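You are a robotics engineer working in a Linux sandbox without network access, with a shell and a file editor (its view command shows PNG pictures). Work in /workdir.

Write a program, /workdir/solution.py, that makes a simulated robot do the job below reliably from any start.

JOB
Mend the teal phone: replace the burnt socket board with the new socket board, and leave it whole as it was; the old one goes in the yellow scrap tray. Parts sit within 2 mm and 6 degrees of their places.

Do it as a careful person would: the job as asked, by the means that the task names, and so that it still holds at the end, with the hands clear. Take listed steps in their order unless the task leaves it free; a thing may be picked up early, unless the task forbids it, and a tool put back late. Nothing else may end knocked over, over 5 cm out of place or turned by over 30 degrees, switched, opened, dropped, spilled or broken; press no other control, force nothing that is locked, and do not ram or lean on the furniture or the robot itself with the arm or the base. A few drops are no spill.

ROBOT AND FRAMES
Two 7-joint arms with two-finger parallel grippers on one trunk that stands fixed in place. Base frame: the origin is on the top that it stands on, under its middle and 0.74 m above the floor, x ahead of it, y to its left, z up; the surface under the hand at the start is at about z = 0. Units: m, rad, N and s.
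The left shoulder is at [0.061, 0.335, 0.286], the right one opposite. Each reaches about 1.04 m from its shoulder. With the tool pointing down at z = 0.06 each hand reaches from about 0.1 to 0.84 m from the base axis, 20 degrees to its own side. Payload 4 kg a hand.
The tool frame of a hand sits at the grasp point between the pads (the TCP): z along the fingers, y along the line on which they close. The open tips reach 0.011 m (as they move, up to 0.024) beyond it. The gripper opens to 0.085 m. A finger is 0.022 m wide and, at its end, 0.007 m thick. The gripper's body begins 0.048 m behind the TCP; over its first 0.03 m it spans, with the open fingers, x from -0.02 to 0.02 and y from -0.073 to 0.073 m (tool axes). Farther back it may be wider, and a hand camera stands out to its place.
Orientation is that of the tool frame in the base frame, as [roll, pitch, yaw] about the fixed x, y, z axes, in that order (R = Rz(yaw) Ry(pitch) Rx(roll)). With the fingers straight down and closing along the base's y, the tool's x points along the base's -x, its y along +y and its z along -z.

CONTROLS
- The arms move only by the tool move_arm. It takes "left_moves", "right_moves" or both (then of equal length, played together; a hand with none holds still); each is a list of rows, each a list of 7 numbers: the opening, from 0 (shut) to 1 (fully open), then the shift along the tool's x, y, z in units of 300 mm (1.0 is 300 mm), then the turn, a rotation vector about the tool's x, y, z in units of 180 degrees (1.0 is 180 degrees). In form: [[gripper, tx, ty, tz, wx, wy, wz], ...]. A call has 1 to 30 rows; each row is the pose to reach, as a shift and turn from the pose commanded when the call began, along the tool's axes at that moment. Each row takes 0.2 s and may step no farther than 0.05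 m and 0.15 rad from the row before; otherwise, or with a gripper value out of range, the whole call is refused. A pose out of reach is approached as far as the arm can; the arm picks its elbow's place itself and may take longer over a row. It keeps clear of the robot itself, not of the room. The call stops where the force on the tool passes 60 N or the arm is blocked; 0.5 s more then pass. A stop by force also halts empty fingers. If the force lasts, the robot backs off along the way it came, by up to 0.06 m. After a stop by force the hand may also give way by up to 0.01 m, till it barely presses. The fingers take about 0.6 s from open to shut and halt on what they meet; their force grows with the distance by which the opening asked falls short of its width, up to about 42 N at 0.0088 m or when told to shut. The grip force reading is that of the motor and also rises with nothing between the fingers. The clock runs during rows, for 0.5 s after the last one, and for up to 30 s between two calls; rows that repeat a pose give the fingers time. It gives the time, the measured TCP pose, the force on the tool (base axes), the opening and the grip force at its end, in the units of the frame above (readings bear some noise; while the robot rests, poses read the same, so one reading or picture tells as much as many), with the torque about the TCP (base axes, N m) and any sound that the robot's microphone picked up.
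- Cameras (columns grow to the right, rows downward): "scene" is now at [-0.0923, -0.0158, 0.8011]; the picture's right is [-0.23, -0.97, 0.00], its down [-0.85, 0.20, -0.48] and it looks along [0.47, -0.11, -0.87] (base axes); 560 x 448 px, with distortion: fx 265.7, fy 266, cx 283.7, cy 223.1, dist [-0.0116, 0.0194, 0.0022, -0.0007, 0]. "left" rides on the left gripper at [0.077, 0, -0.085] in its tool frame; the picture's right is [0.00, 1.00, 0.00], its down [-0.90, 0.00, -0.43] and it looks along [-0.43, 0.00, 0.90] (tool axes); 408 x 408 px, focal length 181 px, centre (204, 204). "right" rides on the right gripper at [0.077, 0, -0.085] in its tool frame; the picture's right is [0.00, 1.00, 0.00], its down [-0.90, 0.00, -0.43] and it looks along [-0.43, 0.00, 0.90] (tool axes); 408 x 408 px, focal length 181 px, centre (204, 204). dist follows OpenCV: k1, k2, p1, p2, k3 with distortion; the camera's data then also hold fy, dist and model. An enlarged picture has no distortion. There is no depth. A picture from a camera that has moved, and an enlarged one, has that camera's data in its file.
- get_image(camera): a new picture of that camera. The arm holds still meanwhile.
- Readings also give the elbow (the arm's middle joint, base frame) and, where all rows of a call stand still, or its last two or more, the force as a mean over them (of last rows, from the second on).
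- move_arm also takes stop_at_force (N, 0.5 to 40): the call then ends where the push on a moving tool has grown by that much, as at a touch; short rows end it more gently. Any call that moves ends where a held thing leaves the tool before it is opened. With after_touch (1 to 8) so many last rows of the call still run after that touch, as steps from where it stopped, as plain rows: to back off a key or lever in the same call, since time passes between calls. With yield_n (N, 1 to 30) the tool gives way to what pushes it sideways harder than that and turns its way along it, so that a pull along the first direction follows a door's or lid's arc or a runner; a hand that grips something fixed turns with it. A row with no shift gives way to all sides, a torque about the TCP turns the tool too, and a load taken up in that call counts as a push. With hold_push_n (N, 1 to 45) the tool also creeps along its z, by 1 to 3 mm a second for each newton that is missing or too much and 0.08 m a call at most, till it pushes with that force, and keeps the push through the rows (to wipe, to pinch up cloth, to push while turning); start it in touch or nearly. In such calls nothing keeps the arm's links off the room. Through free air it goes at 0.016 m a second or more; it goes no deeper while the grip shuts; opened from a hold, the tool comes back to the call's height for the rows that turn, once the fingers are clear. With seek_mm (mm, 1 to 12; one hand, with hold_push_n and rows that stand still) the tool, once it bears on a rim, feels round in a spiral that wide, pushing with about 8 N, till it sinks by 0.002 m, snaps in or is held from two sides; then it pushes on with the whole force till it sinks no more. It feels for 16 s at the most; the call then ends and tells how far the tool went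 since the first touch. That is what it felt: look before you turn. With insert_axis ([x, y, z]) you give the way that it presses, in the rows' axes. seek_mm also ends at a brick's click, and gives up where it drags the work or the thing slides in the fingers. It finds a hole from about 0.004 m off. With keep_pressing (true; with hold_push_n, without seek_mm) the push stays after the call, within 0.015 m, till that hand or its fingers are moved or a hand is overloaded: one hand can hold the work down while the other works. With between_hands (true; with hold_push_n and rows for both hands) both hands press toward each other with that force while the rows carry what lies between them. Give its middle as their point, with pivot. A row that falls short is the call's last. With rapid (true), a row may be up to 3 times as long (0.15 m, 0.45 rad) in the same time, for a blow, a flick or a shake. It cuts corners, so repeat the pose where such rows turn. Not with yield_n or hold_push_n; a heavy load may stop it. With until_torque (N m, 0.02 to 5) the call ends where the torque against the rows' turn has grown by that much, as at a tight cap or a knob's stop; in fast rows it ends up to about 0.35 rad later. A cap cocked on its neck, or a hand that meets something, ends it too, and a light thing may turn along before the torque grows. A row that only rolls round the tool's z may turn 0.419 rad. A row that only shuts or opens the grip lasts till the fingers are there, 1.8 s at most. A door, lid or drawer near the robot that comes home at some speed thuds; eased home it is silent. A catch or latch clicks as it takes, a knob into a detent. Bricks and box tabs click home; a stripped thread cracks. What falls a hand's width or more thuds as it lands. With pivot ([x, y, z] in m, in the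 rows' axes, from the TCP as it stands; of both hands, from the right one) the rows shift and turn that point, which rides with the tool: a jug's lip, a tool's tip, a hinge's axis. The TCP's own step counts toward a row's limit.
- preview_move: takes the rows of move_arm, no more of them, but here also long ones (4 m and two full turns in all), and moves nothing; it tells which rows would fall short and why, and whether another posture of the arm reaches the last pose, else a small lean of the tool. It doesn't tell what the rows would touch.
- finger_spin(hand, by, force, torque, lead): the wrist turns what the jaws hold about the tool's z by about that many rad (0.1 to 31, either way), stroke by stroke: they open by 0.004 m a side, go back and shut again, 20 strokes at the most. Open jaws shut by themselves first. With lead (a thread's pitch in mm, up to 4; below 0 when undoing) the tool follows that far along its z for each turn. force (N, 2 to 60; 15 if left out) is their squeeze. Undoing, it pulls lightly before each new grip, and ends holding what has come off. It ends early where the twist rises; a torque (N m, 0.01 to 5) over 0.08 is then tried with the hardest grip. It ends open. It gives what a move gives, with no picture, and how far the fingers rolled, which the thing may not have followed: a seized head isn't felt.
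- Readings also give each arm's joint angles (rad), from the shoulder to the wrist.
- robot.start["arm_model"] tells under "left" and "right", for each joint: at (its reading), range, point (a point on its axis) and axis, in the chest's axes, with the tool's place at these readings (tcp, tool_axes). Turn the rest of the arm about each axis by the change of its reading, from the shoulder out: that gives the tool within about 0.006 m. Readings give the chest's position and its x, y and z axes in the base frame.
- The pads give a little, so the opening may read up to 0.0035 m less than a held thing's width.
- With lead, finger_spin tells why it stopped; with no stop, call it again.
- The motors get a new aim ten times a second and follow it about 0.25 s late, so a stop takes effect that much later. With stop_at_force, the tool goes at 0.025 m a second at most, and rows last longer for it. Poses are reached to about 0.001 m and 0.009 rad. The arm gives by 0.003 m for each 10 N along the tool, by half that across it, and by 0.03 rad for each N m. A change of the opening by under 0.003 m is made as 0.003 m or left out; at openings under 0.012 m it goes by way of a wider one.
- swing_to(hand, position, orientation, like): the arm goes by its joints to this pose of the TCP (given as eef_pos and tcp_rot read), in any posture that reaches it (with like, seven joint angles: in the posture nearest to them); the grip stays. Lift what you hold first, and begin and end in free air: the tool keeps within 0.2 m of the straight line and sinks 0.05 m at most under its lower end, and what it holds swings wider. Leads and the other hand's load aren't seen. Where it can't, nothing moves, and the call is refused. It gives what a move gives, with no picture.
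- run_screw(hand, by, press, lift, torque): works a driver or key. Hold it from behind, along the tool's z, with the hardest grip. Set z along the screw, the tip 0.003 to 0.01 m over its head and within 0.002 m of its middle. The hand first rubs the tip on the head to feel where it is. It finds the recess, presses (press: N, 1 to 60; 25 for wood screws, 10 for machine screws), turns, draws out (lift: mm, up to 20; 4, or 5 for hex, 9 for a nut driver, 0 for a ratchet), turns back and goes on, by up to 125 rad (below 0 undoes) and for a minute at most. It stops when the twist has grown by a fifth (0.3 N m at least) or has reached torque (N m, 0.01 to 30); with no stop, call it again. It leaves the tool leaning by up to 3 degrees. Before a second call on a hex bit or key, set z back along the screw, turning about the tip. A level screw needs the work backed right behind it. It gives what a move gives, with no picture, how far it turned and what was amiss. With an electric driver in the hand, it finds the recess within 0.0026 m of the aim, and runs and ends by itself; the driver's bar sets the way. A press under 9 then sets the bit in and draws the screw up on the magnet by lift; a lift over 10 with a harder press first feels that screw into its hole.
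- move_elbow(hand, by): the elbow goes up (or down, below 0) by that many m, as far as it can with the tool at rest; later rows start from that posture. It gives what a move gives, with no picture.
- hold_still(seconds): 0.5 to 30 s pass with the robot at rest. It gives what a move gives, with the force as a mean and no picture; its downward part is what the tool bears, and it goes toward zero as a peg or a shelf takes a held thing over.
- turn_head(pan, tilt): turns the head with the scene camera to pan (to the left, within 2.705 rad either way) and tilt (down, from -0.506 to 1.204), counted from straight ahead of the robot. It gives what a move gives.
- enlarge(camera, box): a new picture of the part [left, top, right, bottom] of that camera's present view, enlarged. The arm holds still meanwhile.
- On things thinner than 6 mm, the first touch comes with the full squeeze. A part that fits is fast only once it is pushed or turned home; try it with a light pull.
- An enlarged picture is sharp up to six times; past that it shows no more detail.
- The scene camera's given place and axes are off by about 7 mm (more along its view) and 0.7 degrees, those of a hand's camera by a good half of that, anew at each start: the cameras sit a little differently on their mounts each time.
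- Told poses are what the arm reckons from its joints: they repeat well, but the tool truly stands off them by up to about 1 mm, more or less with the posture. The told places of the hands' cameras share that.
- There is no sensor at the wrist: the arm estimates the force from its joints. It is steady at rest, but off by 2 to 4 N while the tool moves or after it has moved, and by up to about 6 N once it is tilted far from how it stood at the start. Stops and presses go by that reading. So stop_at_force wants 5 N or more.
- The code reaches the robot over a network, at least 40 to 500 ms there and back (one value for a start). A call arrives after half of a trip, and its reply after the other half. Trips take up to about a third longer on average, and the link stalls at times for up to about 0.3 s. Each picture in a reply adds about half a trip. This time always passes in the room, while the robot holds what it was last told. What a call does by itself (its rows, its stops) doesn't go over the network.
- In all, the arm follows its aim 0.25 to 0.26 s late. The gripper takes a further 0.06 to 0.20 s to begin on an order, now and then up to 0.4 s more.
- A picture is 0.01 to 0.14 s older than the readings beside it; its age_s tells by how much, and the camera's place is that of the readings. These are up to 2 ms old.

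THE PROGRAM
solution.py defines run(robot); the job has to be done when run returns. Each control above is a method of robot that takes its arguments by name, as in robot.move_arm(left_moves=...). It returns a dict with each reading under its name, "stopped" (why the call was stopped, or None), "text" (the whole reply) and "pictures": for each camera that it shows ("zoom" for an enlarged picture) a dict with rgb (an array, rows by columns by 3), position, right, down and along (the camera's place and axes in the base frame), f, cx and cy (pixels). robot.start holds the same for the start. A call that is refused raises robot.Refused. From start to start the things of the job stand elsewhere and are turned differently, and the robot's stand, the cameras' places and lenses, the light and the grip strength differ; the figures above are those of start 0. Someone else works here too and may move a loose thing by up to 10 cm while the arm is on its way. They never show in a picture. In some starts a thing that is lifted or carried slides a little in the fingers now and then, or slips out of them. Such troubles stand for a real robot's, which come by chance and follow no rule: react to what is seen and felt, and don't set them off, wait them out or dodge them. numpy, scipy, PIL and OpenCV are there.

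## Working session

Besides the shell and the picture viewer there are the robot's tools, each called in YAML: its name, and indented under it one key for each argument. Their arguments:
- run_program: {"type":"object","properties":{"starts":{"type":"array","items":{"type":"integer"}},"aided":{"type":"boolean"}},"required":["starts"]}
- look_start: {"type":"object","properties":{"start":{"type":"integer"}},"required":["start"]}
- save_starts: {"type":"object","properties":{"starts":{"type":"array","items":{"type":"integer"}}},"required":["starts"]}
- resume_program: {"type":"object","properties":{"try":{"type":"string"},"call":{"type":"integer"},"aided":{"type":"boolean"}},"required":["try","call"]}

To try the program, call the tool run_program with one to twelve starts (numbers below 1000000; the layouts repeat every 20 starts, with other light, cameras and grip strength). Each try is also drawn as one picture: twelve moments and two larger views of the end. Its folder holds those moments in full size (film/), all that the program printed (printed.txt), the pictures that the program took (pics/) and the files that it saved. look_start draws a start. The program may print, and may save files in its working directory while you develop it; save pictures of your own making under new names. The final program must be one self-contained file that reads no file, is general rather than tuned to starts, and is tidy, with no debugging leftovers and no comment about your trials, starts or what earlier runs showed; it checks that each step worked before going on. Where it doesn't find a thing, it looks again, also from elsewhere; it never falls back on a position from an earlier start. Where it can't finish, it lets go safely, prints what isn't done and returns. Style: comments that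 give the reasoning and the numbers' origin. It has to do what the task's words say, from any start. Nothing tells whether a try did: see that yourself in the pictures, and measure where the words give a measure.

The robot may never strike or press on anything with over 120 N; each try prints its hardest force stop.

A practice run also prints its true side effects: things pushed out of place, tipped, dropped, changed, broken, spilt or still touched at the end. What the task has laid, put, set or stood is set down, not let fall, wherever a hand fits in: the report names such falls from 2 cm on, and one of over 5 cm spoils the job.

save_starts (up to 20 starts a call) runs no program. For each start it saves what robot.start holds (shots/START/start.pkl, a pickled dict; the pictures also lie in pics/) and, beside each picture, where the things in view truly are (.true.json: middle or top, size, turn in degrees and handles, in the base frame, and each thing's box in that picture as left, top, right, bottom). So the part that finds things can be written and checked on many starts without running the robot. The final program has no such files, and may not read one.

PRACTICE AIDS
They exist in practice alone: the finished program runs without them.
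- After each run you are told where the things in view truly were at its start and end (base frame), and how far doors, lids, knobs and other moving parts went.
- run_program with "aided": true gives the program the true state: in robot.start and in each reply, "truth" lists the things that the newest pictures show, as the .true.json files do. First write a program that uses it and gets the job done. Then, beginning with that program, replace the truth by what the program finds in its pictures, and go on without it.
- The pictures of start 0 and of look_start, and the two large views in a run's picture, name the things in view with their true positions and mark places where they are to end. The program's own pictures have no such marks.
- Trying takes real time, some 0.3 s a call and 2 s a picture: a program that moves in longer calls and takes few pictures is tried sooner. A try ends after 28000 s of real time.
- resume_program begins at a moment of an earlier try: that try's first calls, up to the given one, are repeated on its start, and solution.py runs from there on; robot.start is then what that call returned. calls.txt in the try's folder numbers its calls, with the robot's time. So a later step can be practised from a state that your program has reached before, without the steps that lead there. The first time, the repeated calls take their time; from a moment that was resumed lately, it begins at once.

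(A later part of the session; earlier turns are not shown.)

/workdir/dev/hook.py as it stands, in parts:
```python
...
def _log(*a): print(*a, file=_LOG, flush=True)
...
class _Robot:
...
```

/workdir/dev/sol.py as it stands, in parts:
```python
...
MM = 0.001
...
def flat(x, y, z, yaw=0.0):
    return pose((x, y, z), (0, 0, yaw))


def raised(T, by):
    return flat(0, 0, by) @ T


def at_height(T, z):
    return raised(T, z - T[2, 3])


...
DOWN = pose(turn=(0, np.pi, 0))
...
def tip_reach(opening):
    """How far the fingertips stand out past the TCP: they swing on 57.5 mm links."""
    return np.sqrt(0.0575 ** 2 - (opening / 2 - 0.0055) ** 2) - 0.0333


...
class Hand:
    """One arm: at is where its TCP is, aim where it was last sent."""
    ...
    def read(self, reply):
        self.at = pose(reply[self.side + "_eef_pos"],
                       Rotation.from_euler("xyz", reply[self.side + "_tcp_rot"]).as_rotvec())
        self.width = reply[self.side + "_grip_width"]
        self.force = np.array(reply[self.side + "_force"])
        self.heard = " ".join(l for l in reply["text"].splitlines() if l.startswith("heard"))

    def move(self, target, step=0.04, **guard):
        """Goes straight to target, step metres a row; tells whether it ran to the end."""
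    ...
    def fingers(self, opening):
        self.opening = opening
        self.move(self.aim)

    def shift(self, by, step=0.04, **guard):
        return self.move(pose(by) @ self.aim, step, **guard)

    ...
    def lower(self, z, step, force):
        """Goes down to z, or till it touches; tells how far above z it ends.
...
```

View /workdir/pics/m.png

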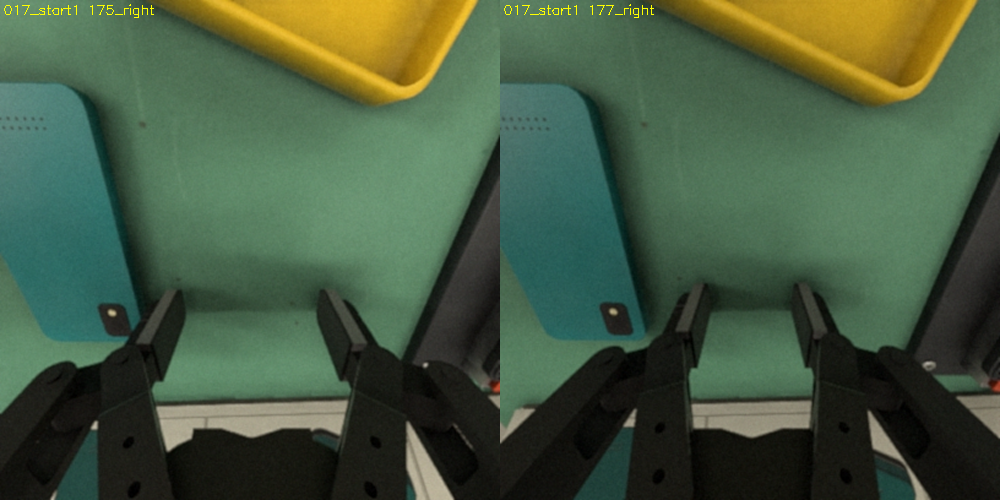

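```bash
cd /workdir; cat > dev/r1.py <<'E'

def run(robot):
    robot=_Robot(robot)
    h=Hand(robot,'right'); h.opening=0.072
    robot.get_image(camera='right')
    rng=np.random.default_rng(0)
    out=[]
    for k in range(14):
        x,y=rng.uniform(0.2,0.33),rng.uniform(-0.15,0.0)
        T=flat(x,y,0.07)@DOWN
        h.move(raised(T,0.03)); h.move(raised(T,0.009),0.01)
        e=[h.at[:3,3]-raised(T,0.009)[:3,3]]; q=[]
        mode=k%2
        for z in (0.0065,0.0045,0.003,0.0):
            G=raised(T,z)
            by=G[:3,3]-h.at[:3,3]
            if mode==0 or z==0: by[:2]=0
            h.shift(by,0.0015)
            e.append(h.at[:3,3]-G[:3,3])
        out.append((mode,np.array(e)/MM))
    for m,e in sorted(out,key=lambda a:a[0]): _log('RES',m,*[v.round(1) for v in e])
E
cat dev/sol.py dev/hook.py dev/r1.py > solution.py
```

```text
(no output)
```

resume_program:
  try: "015_start1"
  call: 141
  aided: true

```text
start 1: the program ran to its end; ended at 271 s after 85 calls; force stops 0; side effects: none; picture: runs/018_start1/film.png
truly, at the start (base frame, m): new socket board middle [0.223, 0.094, 0.015], turned -119.0 degrees; teal phone back middle [0.274, -0.04, 0.031], turned -90.0 degrees; yellow scrap tray top [0.153, -0.177, 0.004], turned -110.0 degrees; leaflet middle [0.488, -0.149, 0.133], turned -87.0 degrees; pencil middle [0.599, 0.236, 0.089], turned -9.0 degrees; pen middle [0.613, 0.208, 0.075], turned 49.0 degrees; pen middle [0.639, 0.204, 0.075], turned 111.0 degrees; pencil middle [0.662, 0.225, 0.089], turned 170.0 degrees; marker pen middle [0.627, 0.247, 0.072], turned 37.0 degrees; blue metal sleeve middle [0.381, 0.285, 0.043], turned -90.0 degrees; purple round cell middle [0.304, 0.241, 0.037], turned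 -90.0 degrees; pot of pens middle [0.63, 0.231, 0.049], turned -70.0 degrees; purple round cell middle [0.304, 0.273, 0.037], turned -90.0 degrees; yellow scrap tray middle [0.153, -0.177, 0.011], turned -110.0 degrees; small parts board middle [0.223, 0.094, 0.007], turned -119.0 degrees; purple round cell middle [0.304, 0.305, 0.037], turned -90.0 degrees
truly, at the end (base frame, m): loudspeaker module middle [0.232, -0.04, 0.03], turned -90.0 degrees; teal phone back middle [0.268, -0.279, 0.004], turned -91.0 degrees; burnt socket board middle [0.15, -0.179, 0.006], turned -30.0 degrees; yellow scrap tray top [0.153, -0.177, 0.004], turned -110.0 degrees; small parts board middle [0.223, 0.094, 0.007], turned -119.0 degrees; leaflet middle [0.488, -0.149, 0.133], turned -87.0 degrees; purple round cell middle [0.304, 0.241, 0.037], turned -90.0 degrees; orange dust cap middle [0.234, 0.22, 0.005], turned -90.0 degrees; yellow scrap tray middle [0.153, -0.177, 0.011], turned -110.0 degrees; orange dust cap middle [0.179, 0.22, 0.005], turned -90.0 degrees; purple round cell middle [0.304, 0.273, 0.037], turned -90.0 degrees; blue metal sleeve middle [0.381, 0.285, 0.043], turned -90.0 degrees; purple round cell middle [0.304, 0.305, 0.037], turned -90.0 degrees; black cell holder middle [0.304, 0.305, 0.008], turned -90.0 degrees; purple round cell middle [0.304, 0.369, 0.037], turned -90.0 degrees; purple round cell middle [0.304, 0.337, 0.037], turned -90.0 degrees
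```

```bash
cd /workdir; d=$(ls -d runs/* | tail -1); grep -e RES -e 'phone back' $d/log.txt | sed 's/  */ /g'
```

```text
 truth teal phone back [0.268, -0.279, 0.004] -91.0 0
RES 0 [-0.8 -0.7 0. ] [-0. -1. -0.1] [-0. -0.6 -0.3] [-0.1 -1.1 0.4] [0.2 0. 0.3]
RES 0 [-1. -0.2 0.1] [-0.7 0.2 -0. ] [-0.6 -0.1 -0.1] [-0.8 -0.3 -0.1] [-0.8 -0.5 -0.1]
RES 0 [-0.7 -0.5 -0.2] [-0.3 -0.6 -0. ] [-0.3 -0.5 -0.1] [-0.3 -0.5 0.2] [-0.4 -0.4 0.4]
RES 0 [-0.9 -0. 0.1] [-0.1 -0.3 0.1] [ 0. -0. -0.2] [-0.5 -0.3 0.1] [-0.1 -0.3 -0.1]
RES 0 [-0.1 -0.3 -0.2] [-0. -0.3 -0. ] [-0.1 -0.2 0.1] [-0.2 -0.4 0.5] [ 0.1 -0.5 -0.5]
RES 0 [-0.1 -1.4 -0.2] [ 0.3 -1.3 -0.1] [-0.2 -0.8 0.5] [-0.1 -0.5 -0.3] [-0.1 -0.9 -0.4]
RES 0 [-0. -0.8 0.2] [ 0.1 -1. -0.5] [-0.1 -1.1 0.4] [ 0.1 -0.7 -0.1] [ 0.2 -0.6 0.3]
RES 1 [-0.2 -0.9 0.1] [-0.2 0.1 -0.2] [0.1 0.6 0.4] [ 0.2 -0.6 -0.4] [ 0.7 -0.2 0.3]
RES 1 [-1.4 0.1 -0.7] [ 1.2 -0.2 0.6] [-0.5 -0.1 0.2] [-0.1 -0.1 0.3] [ 0.2 -0.4 -0.6]
RES 1 [ 0. -0.4 -0.1] [-0.1 -0.2 0.7] [ 0. -0.3 -0.6] [ 0.1 0.8 -0.1] [0.3 0.9 0.2]
RES 1 [-0.8 0.4 -0.3] [ 0.3 -1. 0.2] [0.5 0.2 0.2] [-0.3 0.3 0.1] [-0.2 -0.2 -0.1]
RES 1 [-0.5 -0.3 -0.4] [ 0.6 -0.2 0.1] [-0.3 -0.1 0.8] [ 0.2 -0. -0.5] [-0.2 -0.1 0.3]
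RES 1 [-0.5 -0.8 -0.1] [ 0. -0.5 -0. ] [-0.2 0.7 -0.2] [ 1. -0.6 0.5] [ 0.8 -0.3 0. ]
RES 1 [-0.2 -0.2 -0.7] [-0.1 -0.3 0.5] [-0. -0.2 -0. ] [ 0.2 -0.1 0.6] [-0.2 0.2 0. ]
```

```bash
cd /workdir; cat > dev/r1.py <<'E'

def run(robot):
    robot=_Robot(robot)
    h=Hand(robot,'right'); h.opening=0.054
    rng=np.random.default_rng(0)
    res=[]
    for k in range(36):
        h.move(at_height(h.aim,0.04),0.01); h.fingers(0.054)
        r=robot.enlarge(camera='right',box=[124,150,284,310]) if k==0 or bad else None
        if r:
            t=[t for t in r['truth'] if 'speaker' in t['name']][0]; c=np.array(t['centre']); yaw=np.radians(t['yaw']+90)
        depth=(3.0,2.0,1.3)[k//12]; mode=k%2
        y=c[1]+rng.choice([-1,1])*MM
        T=flat(c[0]+1.5*MM,y,0.0055+tip_reach(0.046)-depth*MM,yaw)@DOWN
        h.move(raised(T,0.008),0.01); h.lower(T[2,3],0.002,7); z0=h.at[2,3]
        if mode==0: h.fingers(0.034)
        else:
            h.read(robot.move_arm(right_moves=[[w/85,0,0,0,0,0,0] for w in (50,46,42,38,34)])); h.opening=0.034
        bad=abs(h.width-0.046)>0.002
        res.append((depth,mode,round(z0*1000,1),round(h.at[2,3]*1000,1),round(h.width*1000,1)))
        c[1]=h.at[1,3]
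        h.fingers(0.054)
    for r in sorted(res): _log('RES',*r)
E
cat dev/sol.py dev/hook.py dev/r1.py > solution.py
```

```text
(no output)
```

resume_program:
  try: "015_start1"
  call: 100
  aided: true

```text
start 1: the program ran to its end; ended at 395 s after 231 calls; force stops 0; side effects: none; picture: runs/019_start1/film.png
truly, at the start (base frame, m): new socket board middle [0.223, 0.094, 0.015], turned -119.0 degrees; teal phone back middle [0.274, -0.04, 0.031], turned -90.0 degrees; yellow scrap tray top [0.153, -0.177, 0.004], turned -110.0 degrees; leaflet middle [0.488, -0.149, 0.133], turned -87.0 degrees; pencil middle [0.599, 0.236, 0.089], turned -9.0 degrees; pen middle [0.613, 0.208, 0.075], turned 49.0 degrees; pen middle [0.639, 0.204, 0.075], turned 111.0 degrees; pencil middle [0.662, 0.225, 0.089], turned 170.0 degrees; marker pen middle [0.627, 0.247, 0.072], turned 37.0 degrees; blue metal sleeve middle [0.381, 0.285, 0.043], turned -90.0 degrees; purple round cell middle [0.304, 0.241, 0.037], turned -90.0 degrees; pot of pens middle [0.63, 0.231, 0.049], turned -70.0 degrees; purple round cell middle [0.304, 0.273, 0.037], turned -90.0 degrees; yellow scrap tray middle [0.153, -0.177, 0.011], turned -110.0 degrees; small parts board middle [0.223, 0.094, 0.007], turned -119.0 degrees; purple round cell middle [0.304, 0.305, 0.037], turned -90.0 degrees
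truly, at the end (base frame, m): new socket board middle [0.223, -0.04, 0.03], turned -91.0 degrees; loudspeaker module middle [0.324, 0.039, 0.003], turned -77.0 degrees; teal phone back middle [0.302, -0.19, 0.004], turned -90.0 degrees; burnt socket board middle [0.15, -0.179, 0.006], turned -30.0 degrees; yellow scrap tray top [0.153, -0.177, 0.004], turned -110.0 degrees; small parts board middle [0.223, 0.094, 0.007], turned -119.0 degrees; purple round cell middle [0.304, 0.241, 0.037], turned -90.0 degrees; orange dust cap middle [0.234, 0.22, 0.005], turned -90.0 degrees; orange dust cap middle [0.179, 0.22, 0.005], turned -90.0 degrees; purple round cell middle [0.304, 0.273, 0.037], turned -90.0 degrees; blue metal sleeve middle [0.381, 0.285, 0.043], turned -90.0 degrees; leaflet middle [0.488, -0.149, 0.133], turned -87.0 degrees; purple round cell middle [0.304, 0.305, 0.037], turned -90.0 degrees; black cell holder middle [0.304, 0.305, 0.008], turned -90.0 degrees; yellow scrap tray middle [0.153, -0.177, 0.011], turned -110.0 degrees; purple round cell middle [0.304, 0.337, 0.037], turned -90.0 degrees
```

```bash
cd /workdir; d=$(ls -d runs/* | tail -1); grep -e RES $d/log.txt | sed 's/  */ /g'; grep -c . $d/log.txt; grep 'run<<module><_run_code \[[0-9. ]*\] \[' $d/log.txt | head -8
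```

```text
RES 1.3 0 25.2 28.7 34.4
RES 1.3 0 25.5 28.8 34.0
RES 1.3 0 25.6 29.0 34.0
RES 1.3 0 25.9 28.9 34.0
RES 1.3 0 27.7 29.1 33.5
RES 1.3 0 27.8 29.1 34.4
RES 1.3 1 25.0 28.2 42.0
RES 1.3 1 25.6 29.1 34.0
RES 1.3 1 25.9 28.9 34.0
RES 1.3 1 27.7 28.6 37.2
RES 1.3 1 27.8 28.8 34.0
RES 1.3 1 27.8 29.0 33.5
RES 2.0 0 24.2 24.5 46.0
RES 2.0 0 24.7 24.9 46.0
RES 2.0 0 24.9 24.9 46.0
RES 2.0 0 25.0 25.1 46.0
RES 2.0 0 25.2 25.2 46.0
RES 2.0 0 25.5 28.8 34.4
RES 2.0 1 24.0 25.1 46.0
RES 2.0 1 24.2 24.2 46.0
RES 2.0 1 24.8 25.0 46.0
RES 2.0 1 25.1 25.3 46.0
RES 2.0 1 25.3 25.3 46.0
RES 2.0 1 26.0 29.1 34.4
RES 3.0 0 23.3 23.6 46.0
RES 3.0 0 23.6 23.8 46.0
RES 3.0 0 23.6 24.0 46.0
RES 3.0 0 23.9 23.7 46.0
RES 3.0 0 24.1 25.2 46.0
RES 3.0 0 24.8 24.9 46.0
RES 3.0 1 23.6 23.7 46.0
RES 3.0 1 23.6 23.9 46.0
RES 3.0 1 23.7 24.2 46.0
RES 3.0 1 23.9 24.2 46.0
RES 3.0 1 24.0 24.2 46.0
RES 3.0 1 24.1 24.1 46.0
329
1 t135 run<<module><_run_code [311.3  78.8  40.4] [-0.4  0.  -0.2] F [ 1.5  2.4 -1.9] w54.0 g0
4 t137 run<<module><_run_code [311.6  78.3  31.6] [ 0.2 -0.2  0.1] F [ 0.7  1.4 -1.1] w54.0 g0
8 t142 run<<module><_run_code [311.7  78.9  40.4] [ 0.2 -0.2  0.1] F [-1.   1.5 -0.6] w54.0 g0
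10 t143 run<<module><_run_code [312.1  79.2  32.5] [ 0.2 -0.2  0.1] F [-0.3  1.9 -0.9] w54.0 g0
12 t147 run<<module><_run_code [311.9  79.2  23.9] [ 0.2 -0.2  0.1] F [ 0.   2.1 -0.9] w46.0 g40
14 t149 run<<module><_run_code [311.6  79.1  40.1] [ 0.2 -0.2  0.1] F [-0.3  1.4 -1.8] w54.0 g0
16 t150 run<<module><_run_code [311.8  80.2  31.7] [ 0.2 -0.1  0.1] F [-0.6  1.7  0.2] w54.0 g0
20 t155 run<<module><_run_code [311.6  79.9  40.4] [ 0.2 -0.2  0.1] F [-0.5  1.  -0.6] w54.0 g0
```

```bash
cd /workdir && ls && ls dev runs && cat -n dev/sol.py | sed -n 1,420p
```

```text
dev
pics
runs
shots
solution.py
start0
dev:
c1.py
core.py
dbg.py
ds.py
hook.py
k2.py
kin.py
lib.py
mont.py
r1.py
shapes.py
show.sh
sol.py
t1.py
t10.py
t2.py
t3.py
t4.py
t5.py
t6.py
t7.py
t8.py
t9.py
v0.py
v1.py
v2.py
v3.py
v4.py
v5.py
v6.py
v7.py
v8.py

runs:
002_start0
003_start0
004_start0
005_start0
006_start0
007_start0
008_start0
009_start0
010_start0
011_start0
012_start1
012_start2
012_start4
012_start8
013_start1
013_start2
014_start0
014_start1
014_start10
014_start16
014_start19
014_start2
014_start4
014_start7
014_start9
015_start1
016_start1
017_start1
018_start1
019_start1
     1	"""Replaces the burnt socket board of the teal phone.
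     2	
     3	The right arm does the work, in the order of the leaflet: back off, loudspeaker
     4	out, burnt board into the tray, new board onto its two pins, loudspeaker in,
     5	back on. Every thing is found by laying a model of its edges on pictures of the
     6	hand camera, whose mounting is first measured on the gripper's own fingers.
     7	
     8	A part's frame has its origin in the middle of its top face, z up and x along
     9	the phone, from the socket end to the camera end. The phone's frame is that of
    10	its seated back. Sizes of parts were measured on top views of them.
    11	"""
    12	import itertools
    13	
    14	import cv2
    15	import numpy as np
    16	from scipy.spatial.transform import Rotation
    17	
    18	MM = 0.001
    19	DEG = np.pi / 180
    20	
    21	
    22	class Setback(Exception):
    23	    """A step went wrong, and may be tried again."""
    24	
    25	
    26	class Stuck(Exception):
    27	    """The job can't go on."""
    28	
    29	
    30	# ---------------------------------------------------------------- poses
    31	
    32	def pose(position=(0, 0, 0), turn=(0, 0, 0)):
    33	    """4 x 4 pose from a position and a rotation vector."""
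    34	    T = np.eye(4)
    35	    T[:3, :3] = Rotation.from_rotvec(turn).as_matrix()
    36	    T[:3, 3] = position
    37	    return T
    38	
    39	
    40	def flat(x, y, z, yaw=0.0):
    41	    return pose((x, y, z), (0, 0, yaw))
    42	
    43	
    44	def raised(T, by):
    45	    return flat(0, 0, by) @ T
    46	
    47	
    48	def at_height(T, z):
    49	    return raised(T, z - T[2, 3])
    50	
    51	
    52	def inverse(T):
    53	    return np.linalg.inv(T)
    54	
    55	
    56	def carry(T, points):
    57	    return np.asarray(points, float) @ T[:3, :3].T + T[:3, 3]
    58	
    59	
    60	def turn_of(T):
    61	    return Rotation.from_matrix(T[:3, :3]).as_rotvec()
    62	
    63	
    64	def yaw_of(T):
    65	    """Taken from y, which a part shares with the tool that grips it."""
    66	    return np.arctan2(-T[0, 1], T[1, 1])
    67	
    68	
    69	def tilt_of(T):
    70	    return np.arccos(min(abs(T[2, 2]), 1.0))
    71	
    72	
    73	def levelled(T):
    74	    return flat(*T[:3, 3], yaw_of(T))
    75	
    76	
    77	def wrap(angle, period=2 * np.pi):
    78	    return (angle + period / 2) % period - period / 2
    79	
    80	
    81	def within(A, B, distance, angle):
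    82	    D = inverse(A) @ B
    83	    return np.linalg.norm(D[:3, 3]) < distance and np.linalg.norm(turn_of(D)) < angle
    84	
    85	
    86	# From a level frame to the tool's: fingers down, the camera on the -x side.
    87	DOWN = pose(turn=(0, np.pi, 0))
    88	
    89	
    90	# ---------------------------------------------------------------- edge models
    91	
    92	class Shape:
    93	    """Edge samples of a rigid thing, in its own frame.
    94	
    95	    Each sample has a point, the way along the edge, the way out of the surface
    96	    that it bounds, colour weights under which the inside is about 1 brighter
    97	    than the outside, and the height of the wall under it.
    98	    """
    99	
   100	    def __init__(self, rows):
   101	        self.rows = np.asarray(rows, float)
   102	        self.point, self.along, self.out, self.colour = (
   103	            self.rows[:, i:i + 3] for i in (0, 3, 6, 9))
   104	        self.wall = self.rows[:, 12]
   105	
   106	    def __add__(self, other):
   107	        return joined([self, other])
   108	
   109	    def moved(self, T):
   110	        R = T[:3, :3].T
   111	        return Shape(np.c_[carry(T, self.point), self.along @ R, self.out @ R,
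   112	                           self.colour, self.wall])
   113	
   114	    def and_mirrored(self):
   115	        return self + self.moved(np.diag([1.0, -1.0, 1.0, 1.0]))
   116	
   117	
   118	def joined(shapes):
   119	    return Shape(np.vstack([shape.rows for shape in shapes]))
   120	
   121	
   122	def line(a, b, out, colour, wall=0.0, step=1.0):
   123	    """A straight edge from a to b; lengths in mm."""
   124	    a, b = np.array(a, float), np.array(b, float)
   125	    length = np.linalg.norm(b - a)
   126	    n = max(1, round(length / step))
   127	    return Shape([[*(a + (b - a) * (k + 0.5) / n) * MM, *(b - a) / length, *out,
   128	                   *colour, wall * MM] for k in range(n)])
   129	
   130	
   131	def rectangle(x, y, z, colour, corner=1.0, wall=0.0, step=1.0):
   132	    """The sides of a level rectangle, short of its rounded corners; in mm."""
   133	    (x0, x1), (y0, y1), c = x, y, corner
   134	    return joined(line(a, b, out, colour, wall, step) for a, b, out in [
   135	        ((x0, y0 + c, z), (x0, y1 - c, z), (-1, 0, 0)),
   136	        ((x1, y0 + c, z), (x1, y1 - c, z), (1, 0, 0)),
   137	        ((x0 + c, y0, z), (x1 - c, y0, z), (0, -1, 0)),
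   138	        ((x0 + c, y1, z), (x1 - c, y1, z), (0, 1, 0))])
   139	
   140	
   141	def disc(x, y, z, radius, colour):
   142	    angles = np.arange(12) * np.pi / 6
   143	    return Shape([[(x + radius * c) * MM, (y + radius * s) * MM, z * MM,
   144	                   -s, c, 0, c, s, 0, *colour, 0]
   145	                  for c, s in zip(np.cos(angles), np.sin(angles))])
   146	
   147	
   148	# Pictures are balanced so that the green mat has this colour, whatever the light.
   149	MAT = np.array([80.0, 125.0, 105.0])
   150	# Colour weights, divided by the usual step in grey levels at such an edge.
   151	GREY = np.ones(3) / 3
   152	TEAL = np.array([-1, 0, 1]) / 50
   153	RED = np.array([1, -1, 0]) / 80
   154	BLUE = np.array([-0.7, -0.3, 1]) / 45
   155	BROWN = np.array([1, 0, -1]) / 20
   156	YELLOW = np.array([1, 0, -1]) / 80
   157	NOT_MAT = np.array([0.7, -1, 0]) / 35
   158	
   159	# The outline and the camera window, which tells the ends apart.
   160	BACK = (rectangle((-62, 62), (-29, 29), 0, TEAL, corner=10, wall=8, step=2.5)
   161	        + rectangle((33.4, 57.5), (7.5, 22.5), 0, -TEAL, corner=4))
   162	# Black on black, so only its eleven slits and two bright patches count.
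   163	SPEAKER = (joined(rectangle((-12.7, -4.7), (y - 0.65, y + 0.65), 0.45, GREY / 25,
   164	                            corner=0.5, step=2.3) for y in range(-15, 16, 3))
   165	           + rectangle((4.25, 10.45), (-17.6, -8.4), 0.45, GREY / 50)
   166	           + rectangle((1.8, 12.9), (0, 18.15), 0.45, GREY / 50, corner=2))
   167	# The long edges of the blue card, its metal end blocks and its socket.
   168	NEW_BOARD = joined([
   169	    line((-6.8, 6, -2), (-6.8, 18, -2), (-1, 0, 0), BLUE, wall=1),
   170	    line((6.55, 6, -2), (6.55, 13, -2), (1, 0, 0), BLUE),
   171	    line((-4.5, 14, 0), (5, 14, 0), (0, 1, 0), BLUE, step=0.7),
   172	    line((-6, 4.6, 0), (0, 4.6, 0), (0, 1, 0), -BLUE),
   173	    line((0.7, 0, 0), (0.7, 3.5, 0), (1, 0, 0), GREY / 60)]).and_mirrored()
   174	# The long edges of the brown card and its tarnished end blocks.
   175	BURNT_BOARD = joined([
   176	    line((-6.7, 6, -2), (-6.7, 18, -2), (-1, 0, 0), BROWN, wall=1),
   177	    line((6.55, 6, -2), (6.55, 13, -2), (1, 0, 0), BROWN),
   178	    line((-4.5, 14, 0), (5, 14, 0), (0, -1, 0), GREY / 18),
   179	    line((5.5, 15, 0), (5.5, 19, 0), (1, 0, 0), BROWN),
   180	    line((-4.5, 20, 0), (4.5, 20, 0), (0, 1, 0), BROWN)]).and_mirrored()
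   181	BOARD_ON_YELLOW = rectangle((-6.7, 6.3), (-20, 20), -1, -1.5 * YELLOW, wall=2)
   182	TRAY = rectangle((-45, 45), (-55, 55), 0, YELLOW, corner=10, wall=22, step=3)
   183	# The holder's red pad and screws, and the battery's white label.
   184	OPEN_PHONE = (rectangle((-73.9, -62.6), (-16.8, 16.8), -8.3, RED, corner=2)
   185	              + joined([disc(-74.4, 40, -25, 3.6, GREY / 50),
   186	                        line((-23.7, 0, -2), (-23.7, 20, -2), (-1, 0, 0), GREY / 70),
   187	                        line((-22, 21, -2), (9, 21, -2), (0, 1, 0), GREY / 70)]).and_mirrored())
   188	
   189	
   190	def tip_reach(opening):
   191	    """How far the fingertips stand out past the TCP: they swing on 57.5 mm links."""
   192	    return np.sqrt(0.0575 ** 2 - (opening / 2 - 0.0055) ** 2) - 0.0333
   193	
   194	
   195	def finger_pads(opening):
   196	    """The pads' outline as the hand camera sees it, in the tool's frame.
   197	
   198	    A pad is 22 x 37.4 x 6.6 mm, with corners of 5 mm radius at its tip.
   199	    """
   200	    y, z = opening / 2 / MM + 0.1, tip_reach(opening) / MM
   201	    return joined([
   202	        line((10.3, y + 1, z - 2.4), (10.3, y + 6, z - 2.4), (0, 0, 1), NOT_MAT, step=0.4),
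   203	        line((6, y, z), (-6, y, z), (0, 0, 1), NOT_MAT),
   204	        line((-11, y, z - 6), (-11, y, z - 36), (-1, 0, 0), NOT_MAT, step=1.5),
   205	        line((-11, y + 0.5, z - 37.4), (-11, y + 3, z - 37.4), (-1, 0, 0), NOT_MAT, step=0.25),
   206	        line((11, y + 6.55, z - 5), (11, y + 6.55, z - 8), (0, 1, 0), NOT_MAT, step=0.5),
   207	    ]).and_mirrored()
   208	
   209	
   210	# ---------------------------------------------------------------- seeing
   211	
   212	def told_camera(picture):
   213	    T = np.eye(4)
   214	    T[:3] = np.c_[picture["right"], picture["down"], picture["along"], picture["position"]]
   215	    return T
   216	
   217	
   218	def sample(image, pixels):
   219	    return cv2.remap(image, pixels.astype(np.float32), None, cv2.INTER_LINEAR)
   220	
   221	
   222	class View:
   223	    """A colour-balanced picture with the pose of the camera that took it."""
   224	
   225	    def __init__(self, picture, camera, gain):
   226	        balanced = picture["rgb"].astype(np.float32) * np.float32(gain)
   227	        self.rgb = cv2.GaussianBlur(balanced, (0, 0), 0.7)
   228	        self.camera = camera
   229	        self.f = picture["f"]
   230	        # OpenCV counts from the middle of the first pixel, the camera from its corner.
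   231	        self.centre = np.array([picture["cx"], picture["cy"]]) - 0.5
   232	        self.clear = np.ones(self.rgb.shape[:2], np.float32)
   233	
   234	    def project(self, points):
   235	        local = carry(inverse(self.camera), points)
   236	        return self.centre + self.f * local[..., :2] / np.maximum(local[..., 2:], 0.01)
   237	
   238	    def hide(self, corners):
   239	        """Marks what lies behind the convex body with these corners as unseen."""
   240	        hull = cv2.convexHull(np.round(self.project(corners)).astype(np.int32))
   241	        cv2.fillConvexPoly(self.clear, hull, 0.0)
   242	
   243	    def from_above(self, image, corner, size, z, cell):
   244	        """A top view of the image for things at height z: rows along x, columns along y."""
   245	        lens = np.array([[self.f, 0, self.centre[0]], [0, self.f, self.centre[1]], [0, 0, 1]])
   246	        plane = np.array([[0, cell, corner[0]], [cell, 0, corner[1]], [0, 0, z], [0, 0, 1]])
   247	        return cv2.warpPerspective(image, lens @ inverse(self.camera)[:3] @ plane,
   248	                                   (int(size[1]), int(size[0])),
   249	                                   flags=cv2.INTER_LINEAR | cv2.WARP_INVERSE_MAP)
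   250	
   251	    def edges(self, shape, T, reach):
   252	        """Looks across each edge sample of the shape at T, reach metres to either side.
   253	
   254	        Gives the samples' points, pixels and outward normals in the picture, the
   255	        offset in pixels and the height of the best colour step (NaN where it
   256	        is unseen), and the pixels to a metre.
   257	        """
   258	        # A wall that faces the camera has the colour of the top, so its foot is the edge.
   259	        eye = carry(inverse(T), self.camera[:3, 3])
   260	        points = shape.point.copy()
   261	        points[:, 2] -= shape.wall * (((eye - points) * shape.out).sum(1) > 0)
   262	        world, R = carry(T, points), T[:3, :3].T
   263	        pixels = self.project(world)
   264	        along = self.project(world + shape.along @ R * MM) - pixels
   265	        normal = along[:, ::-1] * [1, -1] / np.linalg.norm(along, axis=1, keepdims=True)
   266	        out = self.project(world + shape.out @ R * MM) - pixels
   267	        normal *= np.sign((normal * out).sum(1, keepdims=True))
   268	        scale = self.f / max(carry(inverse(self.camera), world)[:, 2].mean(), 0.01)
   269	
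   270	        n = int(np.ceil(reach * scale)) + 1
   271	        offsets = np.arange(-n - 2, n + 3)
   272	        across = pixels[:, None] + offsets[None, :, None] * normal[:, None]
   273	        level = (sample(self.rgb, across) * shape.colour[:, None]).sum(2)
   274	        slope, step = level[:, 1:-3] - level[:, 3:-1], level[:, :-4] - level[:, 4:]
   275	        peak = (slope[:, 1:-1] >= slope[:, :-2]) & (slope[:, 1:-1] >= slope[:, 2:])
   276	        merit = np.minimum(step[:, 1:-1], 1.0) * peak * (1 - 0.5 * (offsets[3:-3] / n) ** 2)
   277	        row, best = np.arange(len(points)), merit.argmax(1) + 1
   278	        a, b, c = (slope[row, best + k] for k in (-1, 0, 1))
   279	        offset = best - n + np.clip(0.5 * (c - a) / np.maximum(2 * b - a - c, 1e-6), -0.5, 0.5)
   280	        height = np.where(merit.max(1) > 0, step[row, best], 0.0)
   281	        seen = sample(self.clear, pixels[:, None] + [[[-3], [3]]] * normal[:, None]).min(1) > 0.99
   282	        return points, pixels, normal, offset, np.where(seen, height, np.nan), scale
   283	
   284	
   285	def fit(pairs, start, spread, reaches=(2.0, 1.2, 0.8, 0.6)):
   286	    """The pose near start that lays the shapes on the edges in their views.
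   287	
   288	    pairs holds (view, shape). spread tells how far start may be off along and
   289	    about its axes, in mm and degrees; reaches, in mm, how far each round looks.
   290	    Also gives the share of the samples in sight that then lie on an edge.
   291	    """
   292	    prior = np.diag(1 / np.square(np.multiply(spread, [MM] * 3 + [DEG] * 3)))
   293	    x = np.zeros(6)
   294	    for reach in np.multiply(reaches, MM):
   295	        T = start @ pose(x[:3], x[3:])
   296	        nudged = [start @ pose(d[:3], d[3:]) for d in x + np.eye(6) * 1e-5]
   297	        slopes, gaps, heights = [], [], []
   298	        for view, shape in pairs:
   299	            points, pixels, normal, offset, height, scale = view.edges(shape, T, reach)
   300	            slopes.append(np.stack([((view.project(carry(N, points)) - pixels) * normal).sum(1)
   301	                                    for N in nudged], 1) / (1e-5 * scale))
   302	            gaps.append(offset / scale)
   303	            heights.append(height)
   304	        J, gap, height = np.vstack(slopes), np.concatenate(gaps), np.concatenate(heights)
   305	        strength = np.clip(np.nan_to_num(height) * 2 - 0.3, 0, 1)
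   306	        move = np.zeros(6)
   307	        for cut in np.maximum(np.array([2, 1, 0.7, 0.5, 0.5]) * reach, 0.4 * MM):
   308	            # Tukey's weights. A sample is good to 0.1 mm, but neighbours err alike.
   309	            weight = strength * np.clip(1 - ((gap - J @ move) / cut) ** 2, 0, 1) ** 2
   310	            weighted = J.T * weight / (0.4 * MM) ** 2
   311	            move = np.linalg.solve(weighted @ J + prior, weighted @ gap - prior @ x)
   312	        x += move
   313	    on_edge = (abs(gap - J @ move) < max(0.35 * MM, 0.8 / scale)) & (strength > 0.2)
   314	    share = on_edge.sum() / max(np.isfinite(height).sum(), 0.5 * len(gap))
   315	    return start @ pose(x[:3], x[3:]), share
   316	
   317	
   318	def search(view, shape, middle, half, yaws, cell, allowed=None):
   319	    """The level pose, up to half from middle in x and y, that meets the most edges.
   320	
   321	    Gives a score from 0 to 1 with it. allowed(x, y) may rule places out.
   322	    """
   323	    thinned = Shape(shape.rows[::max(1, len(shape.rows) // 80)])
   324	    rim = int(np.linalg.norm(thinned.point[:, :2], axis=1).max() / cell) + 2
   325	    nx, ny = np.ceil(2 * np.broadcast_to(half, 2) / cell).astype(int)
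   326	    corner = np.asarray(middle[:2]) - half - rim * cell
   327	    size = nx + 2 * rim, ny + 2 * rim
   328	    x, y = (corner[i] + cell * np.arange(size[i]) for i in (0, 1))
   329	    eye, levels, steps = view.camera[:2, 3], {}, {}
   330	
   331	    def step_map(colour, height, wall, way):
   332	        """The colour step at each place, for one of 16 ways out of the shape."""
   333	        if colour not in levels:
   334	            levels[colour] = np.where(view.clear > 0, view.rgb @ np.float32(colour) + 1000, 0)
   335	        out = np.array([np.cos(way * np.pi / 8), np.sin(way * np.pi / 8)])
   336	
   337	        def step_at(z):
   338	            inside, outside = (view.from_above(levels[colour], corner + side * cell * out,
   339	                                               size, z, cell) for side in (-1.3, 1.3))
   340	            return np.clip(inside - outside, -1, 1) * (np.minimum(inside, outside) > 990)
   341	
   342	        step = step_at(height)
   343	        if wall:
   344	            facing = (eye[0] - x)[:, None] * out[0] + (eye[1] - y) * out[1] > 0
   345	            step = np.where(facing, step_at(height - wall), step)
   346	        return (100 * step).astype(np.int8)
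   347	
   348	    mask = 1 if allowed is None else allowed(x[rim:rim + nx, None], y[None, rim:rim + ny])
   349	    best = -1.0, None
   350	    for yaw in yaws:
   351	        turned = thinned.moved(flat(0, 0, middle[2], yaw))
   352	        total = np.zeros((nx, ny), np.int16)
   353	        for point, out, colour, wall in zip(turned.point, turned.out, turned.colour, turned.wall):
   354	            key = tuple(colour), point[2], wall, round(np.arctan2(out[1], out[0]) * 8 / np.pi) % 16
   355	            if key not in steps:
   356	                steps[key] = step_map(*key)
   357	            i, j = rim + np.round(point[:2] / cell).astype(int)
   358	            total += steps[key][i:i + nx, j:j + ny]
   359	        total *= mask
   360	        i, j = np.unravel_index(total.argmax(), total.shape)
   361	        score = total[i, j] / (100 * len(thinned.rows))
   362	        if score > best[0]:
   363	            best = score, flat(x[rim + i], y[rim + j], middle[2], yaw)
   364	    return best
   365	
   366	
   367	# ---------------------------------------------------------------- the bench
   368	
   369	SHOULDER = np.array([0.061, -0.335])
   370	# With the fingers straight down, the arm can't fold closer than this to its shoulder.
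   371	TOO_CLOSE = 0.255
   372	# The stretch of the bench that the hand camera overlooks: its middle and half its size.
   373	BENCH, BENCH_HALF = np.array([0.27, -0.07]), np.array([0.23, 0.38])
   374	
   375	
   376	class Mat:
   377	    """A map of the bare green mat, from a picture taken high above it."""
   378	
   379	    CELL = 2 * MM
   380	
   381	    def __init__(self, view):
   382	        self.corner = BENCH - BENCH_HALF
   383	        size = np.round(2 * BENCH_HALF / self.CELL)
   384	        colour = cv2.blur(view.from_above(view.rgb, self.corner, size, 0.0, self.CELL), (2, 2)) / MAT
   385	        # Shade changes the mat's brightness, but its hue by less than a tenth.
   386	        light = colour.mean(2)
   387	        bare = (np.ptp(colour, axis=2) < 0.14 * light) & (light > 0.45) & (light < 1.6)
   388	        self.bare = cv2.medianBlur(bare.astype(np.uint8), 5)
   389	        # Things up to 0.14 m wide stand on the mat; the leaflet, which shows
   390	        # pictures of the same things, is wider and stays outside.
   391	        padded = np.pad(self.bare, 40)
   392	        disk = cv2.getStructuringElement(cv2.MORPH_ELLIPSE, (71, 71))
   393	        self.extent = cv2.morphologyEx(padded, cv2.MORPH_CLOSE, disk)[40:-40, 40:-40] > 0
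   394	
   395	    def index(self, value, axis):
   396	        cells = np.round((value - self.corner[axis]) / self.CELL).astype(int)
   397	        return np.clip(cells, 0, self.bare.shape[axis] - 1)
   398	
   399	    def covers(self, x, y):
   400	        return self.extent[self.index(x, 0), self.index(y, 1)]
   401	
   402	    def take(self, middle, half):
   403	        rows, columns = (slice(self.index(middle[i] - half[i], i), self.index(middle[i] + half[i], i))
   404	                         for i in (0, 1))
   405	        self.bare[rows, columns] = 0
   406	
   407	    def free_spot(self, half, near):
   408	        """A bare place of this half size, with 25 mm of room if it can be, close to near."""
   409	        box = np.ones(2 * np.ceil(np.divide(half, self.CELL)).astype(int) + 1, np.uint8)
   410	        fits = cv2.erode(self.bare, box, borderValue=0)
   411	        room = cv2.distanceTransform(fits, cv2.DIST_L2, 3) * self.CELL
   412	        x, y = self.corner[:, None, None] + self.CELL * np.indices(fits.shape)
   413	        # Beyond x = 0.17 m the hand camera stays clear of the robot's mast.
   414	        good = (room > 4 * MM) & (x > 0.17) & (np.hypot(x - SHOULDER[0], y - SHOULDER[1]) > TOO_CLOSE + 0.015)
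   415	        if not good.any():
   416	            raise Stuck("there is no free place on the mat")
   417	        merit = np.where(good, np.minimum(room, 0.025) - 0.06 * np.hypot(x - near[0], y - near[1]), -1)
   418	        best = np.unravel_index(merit.argmax(), merit.shape)
   419	        return np.array([x[best], y[best]])
   420	
```

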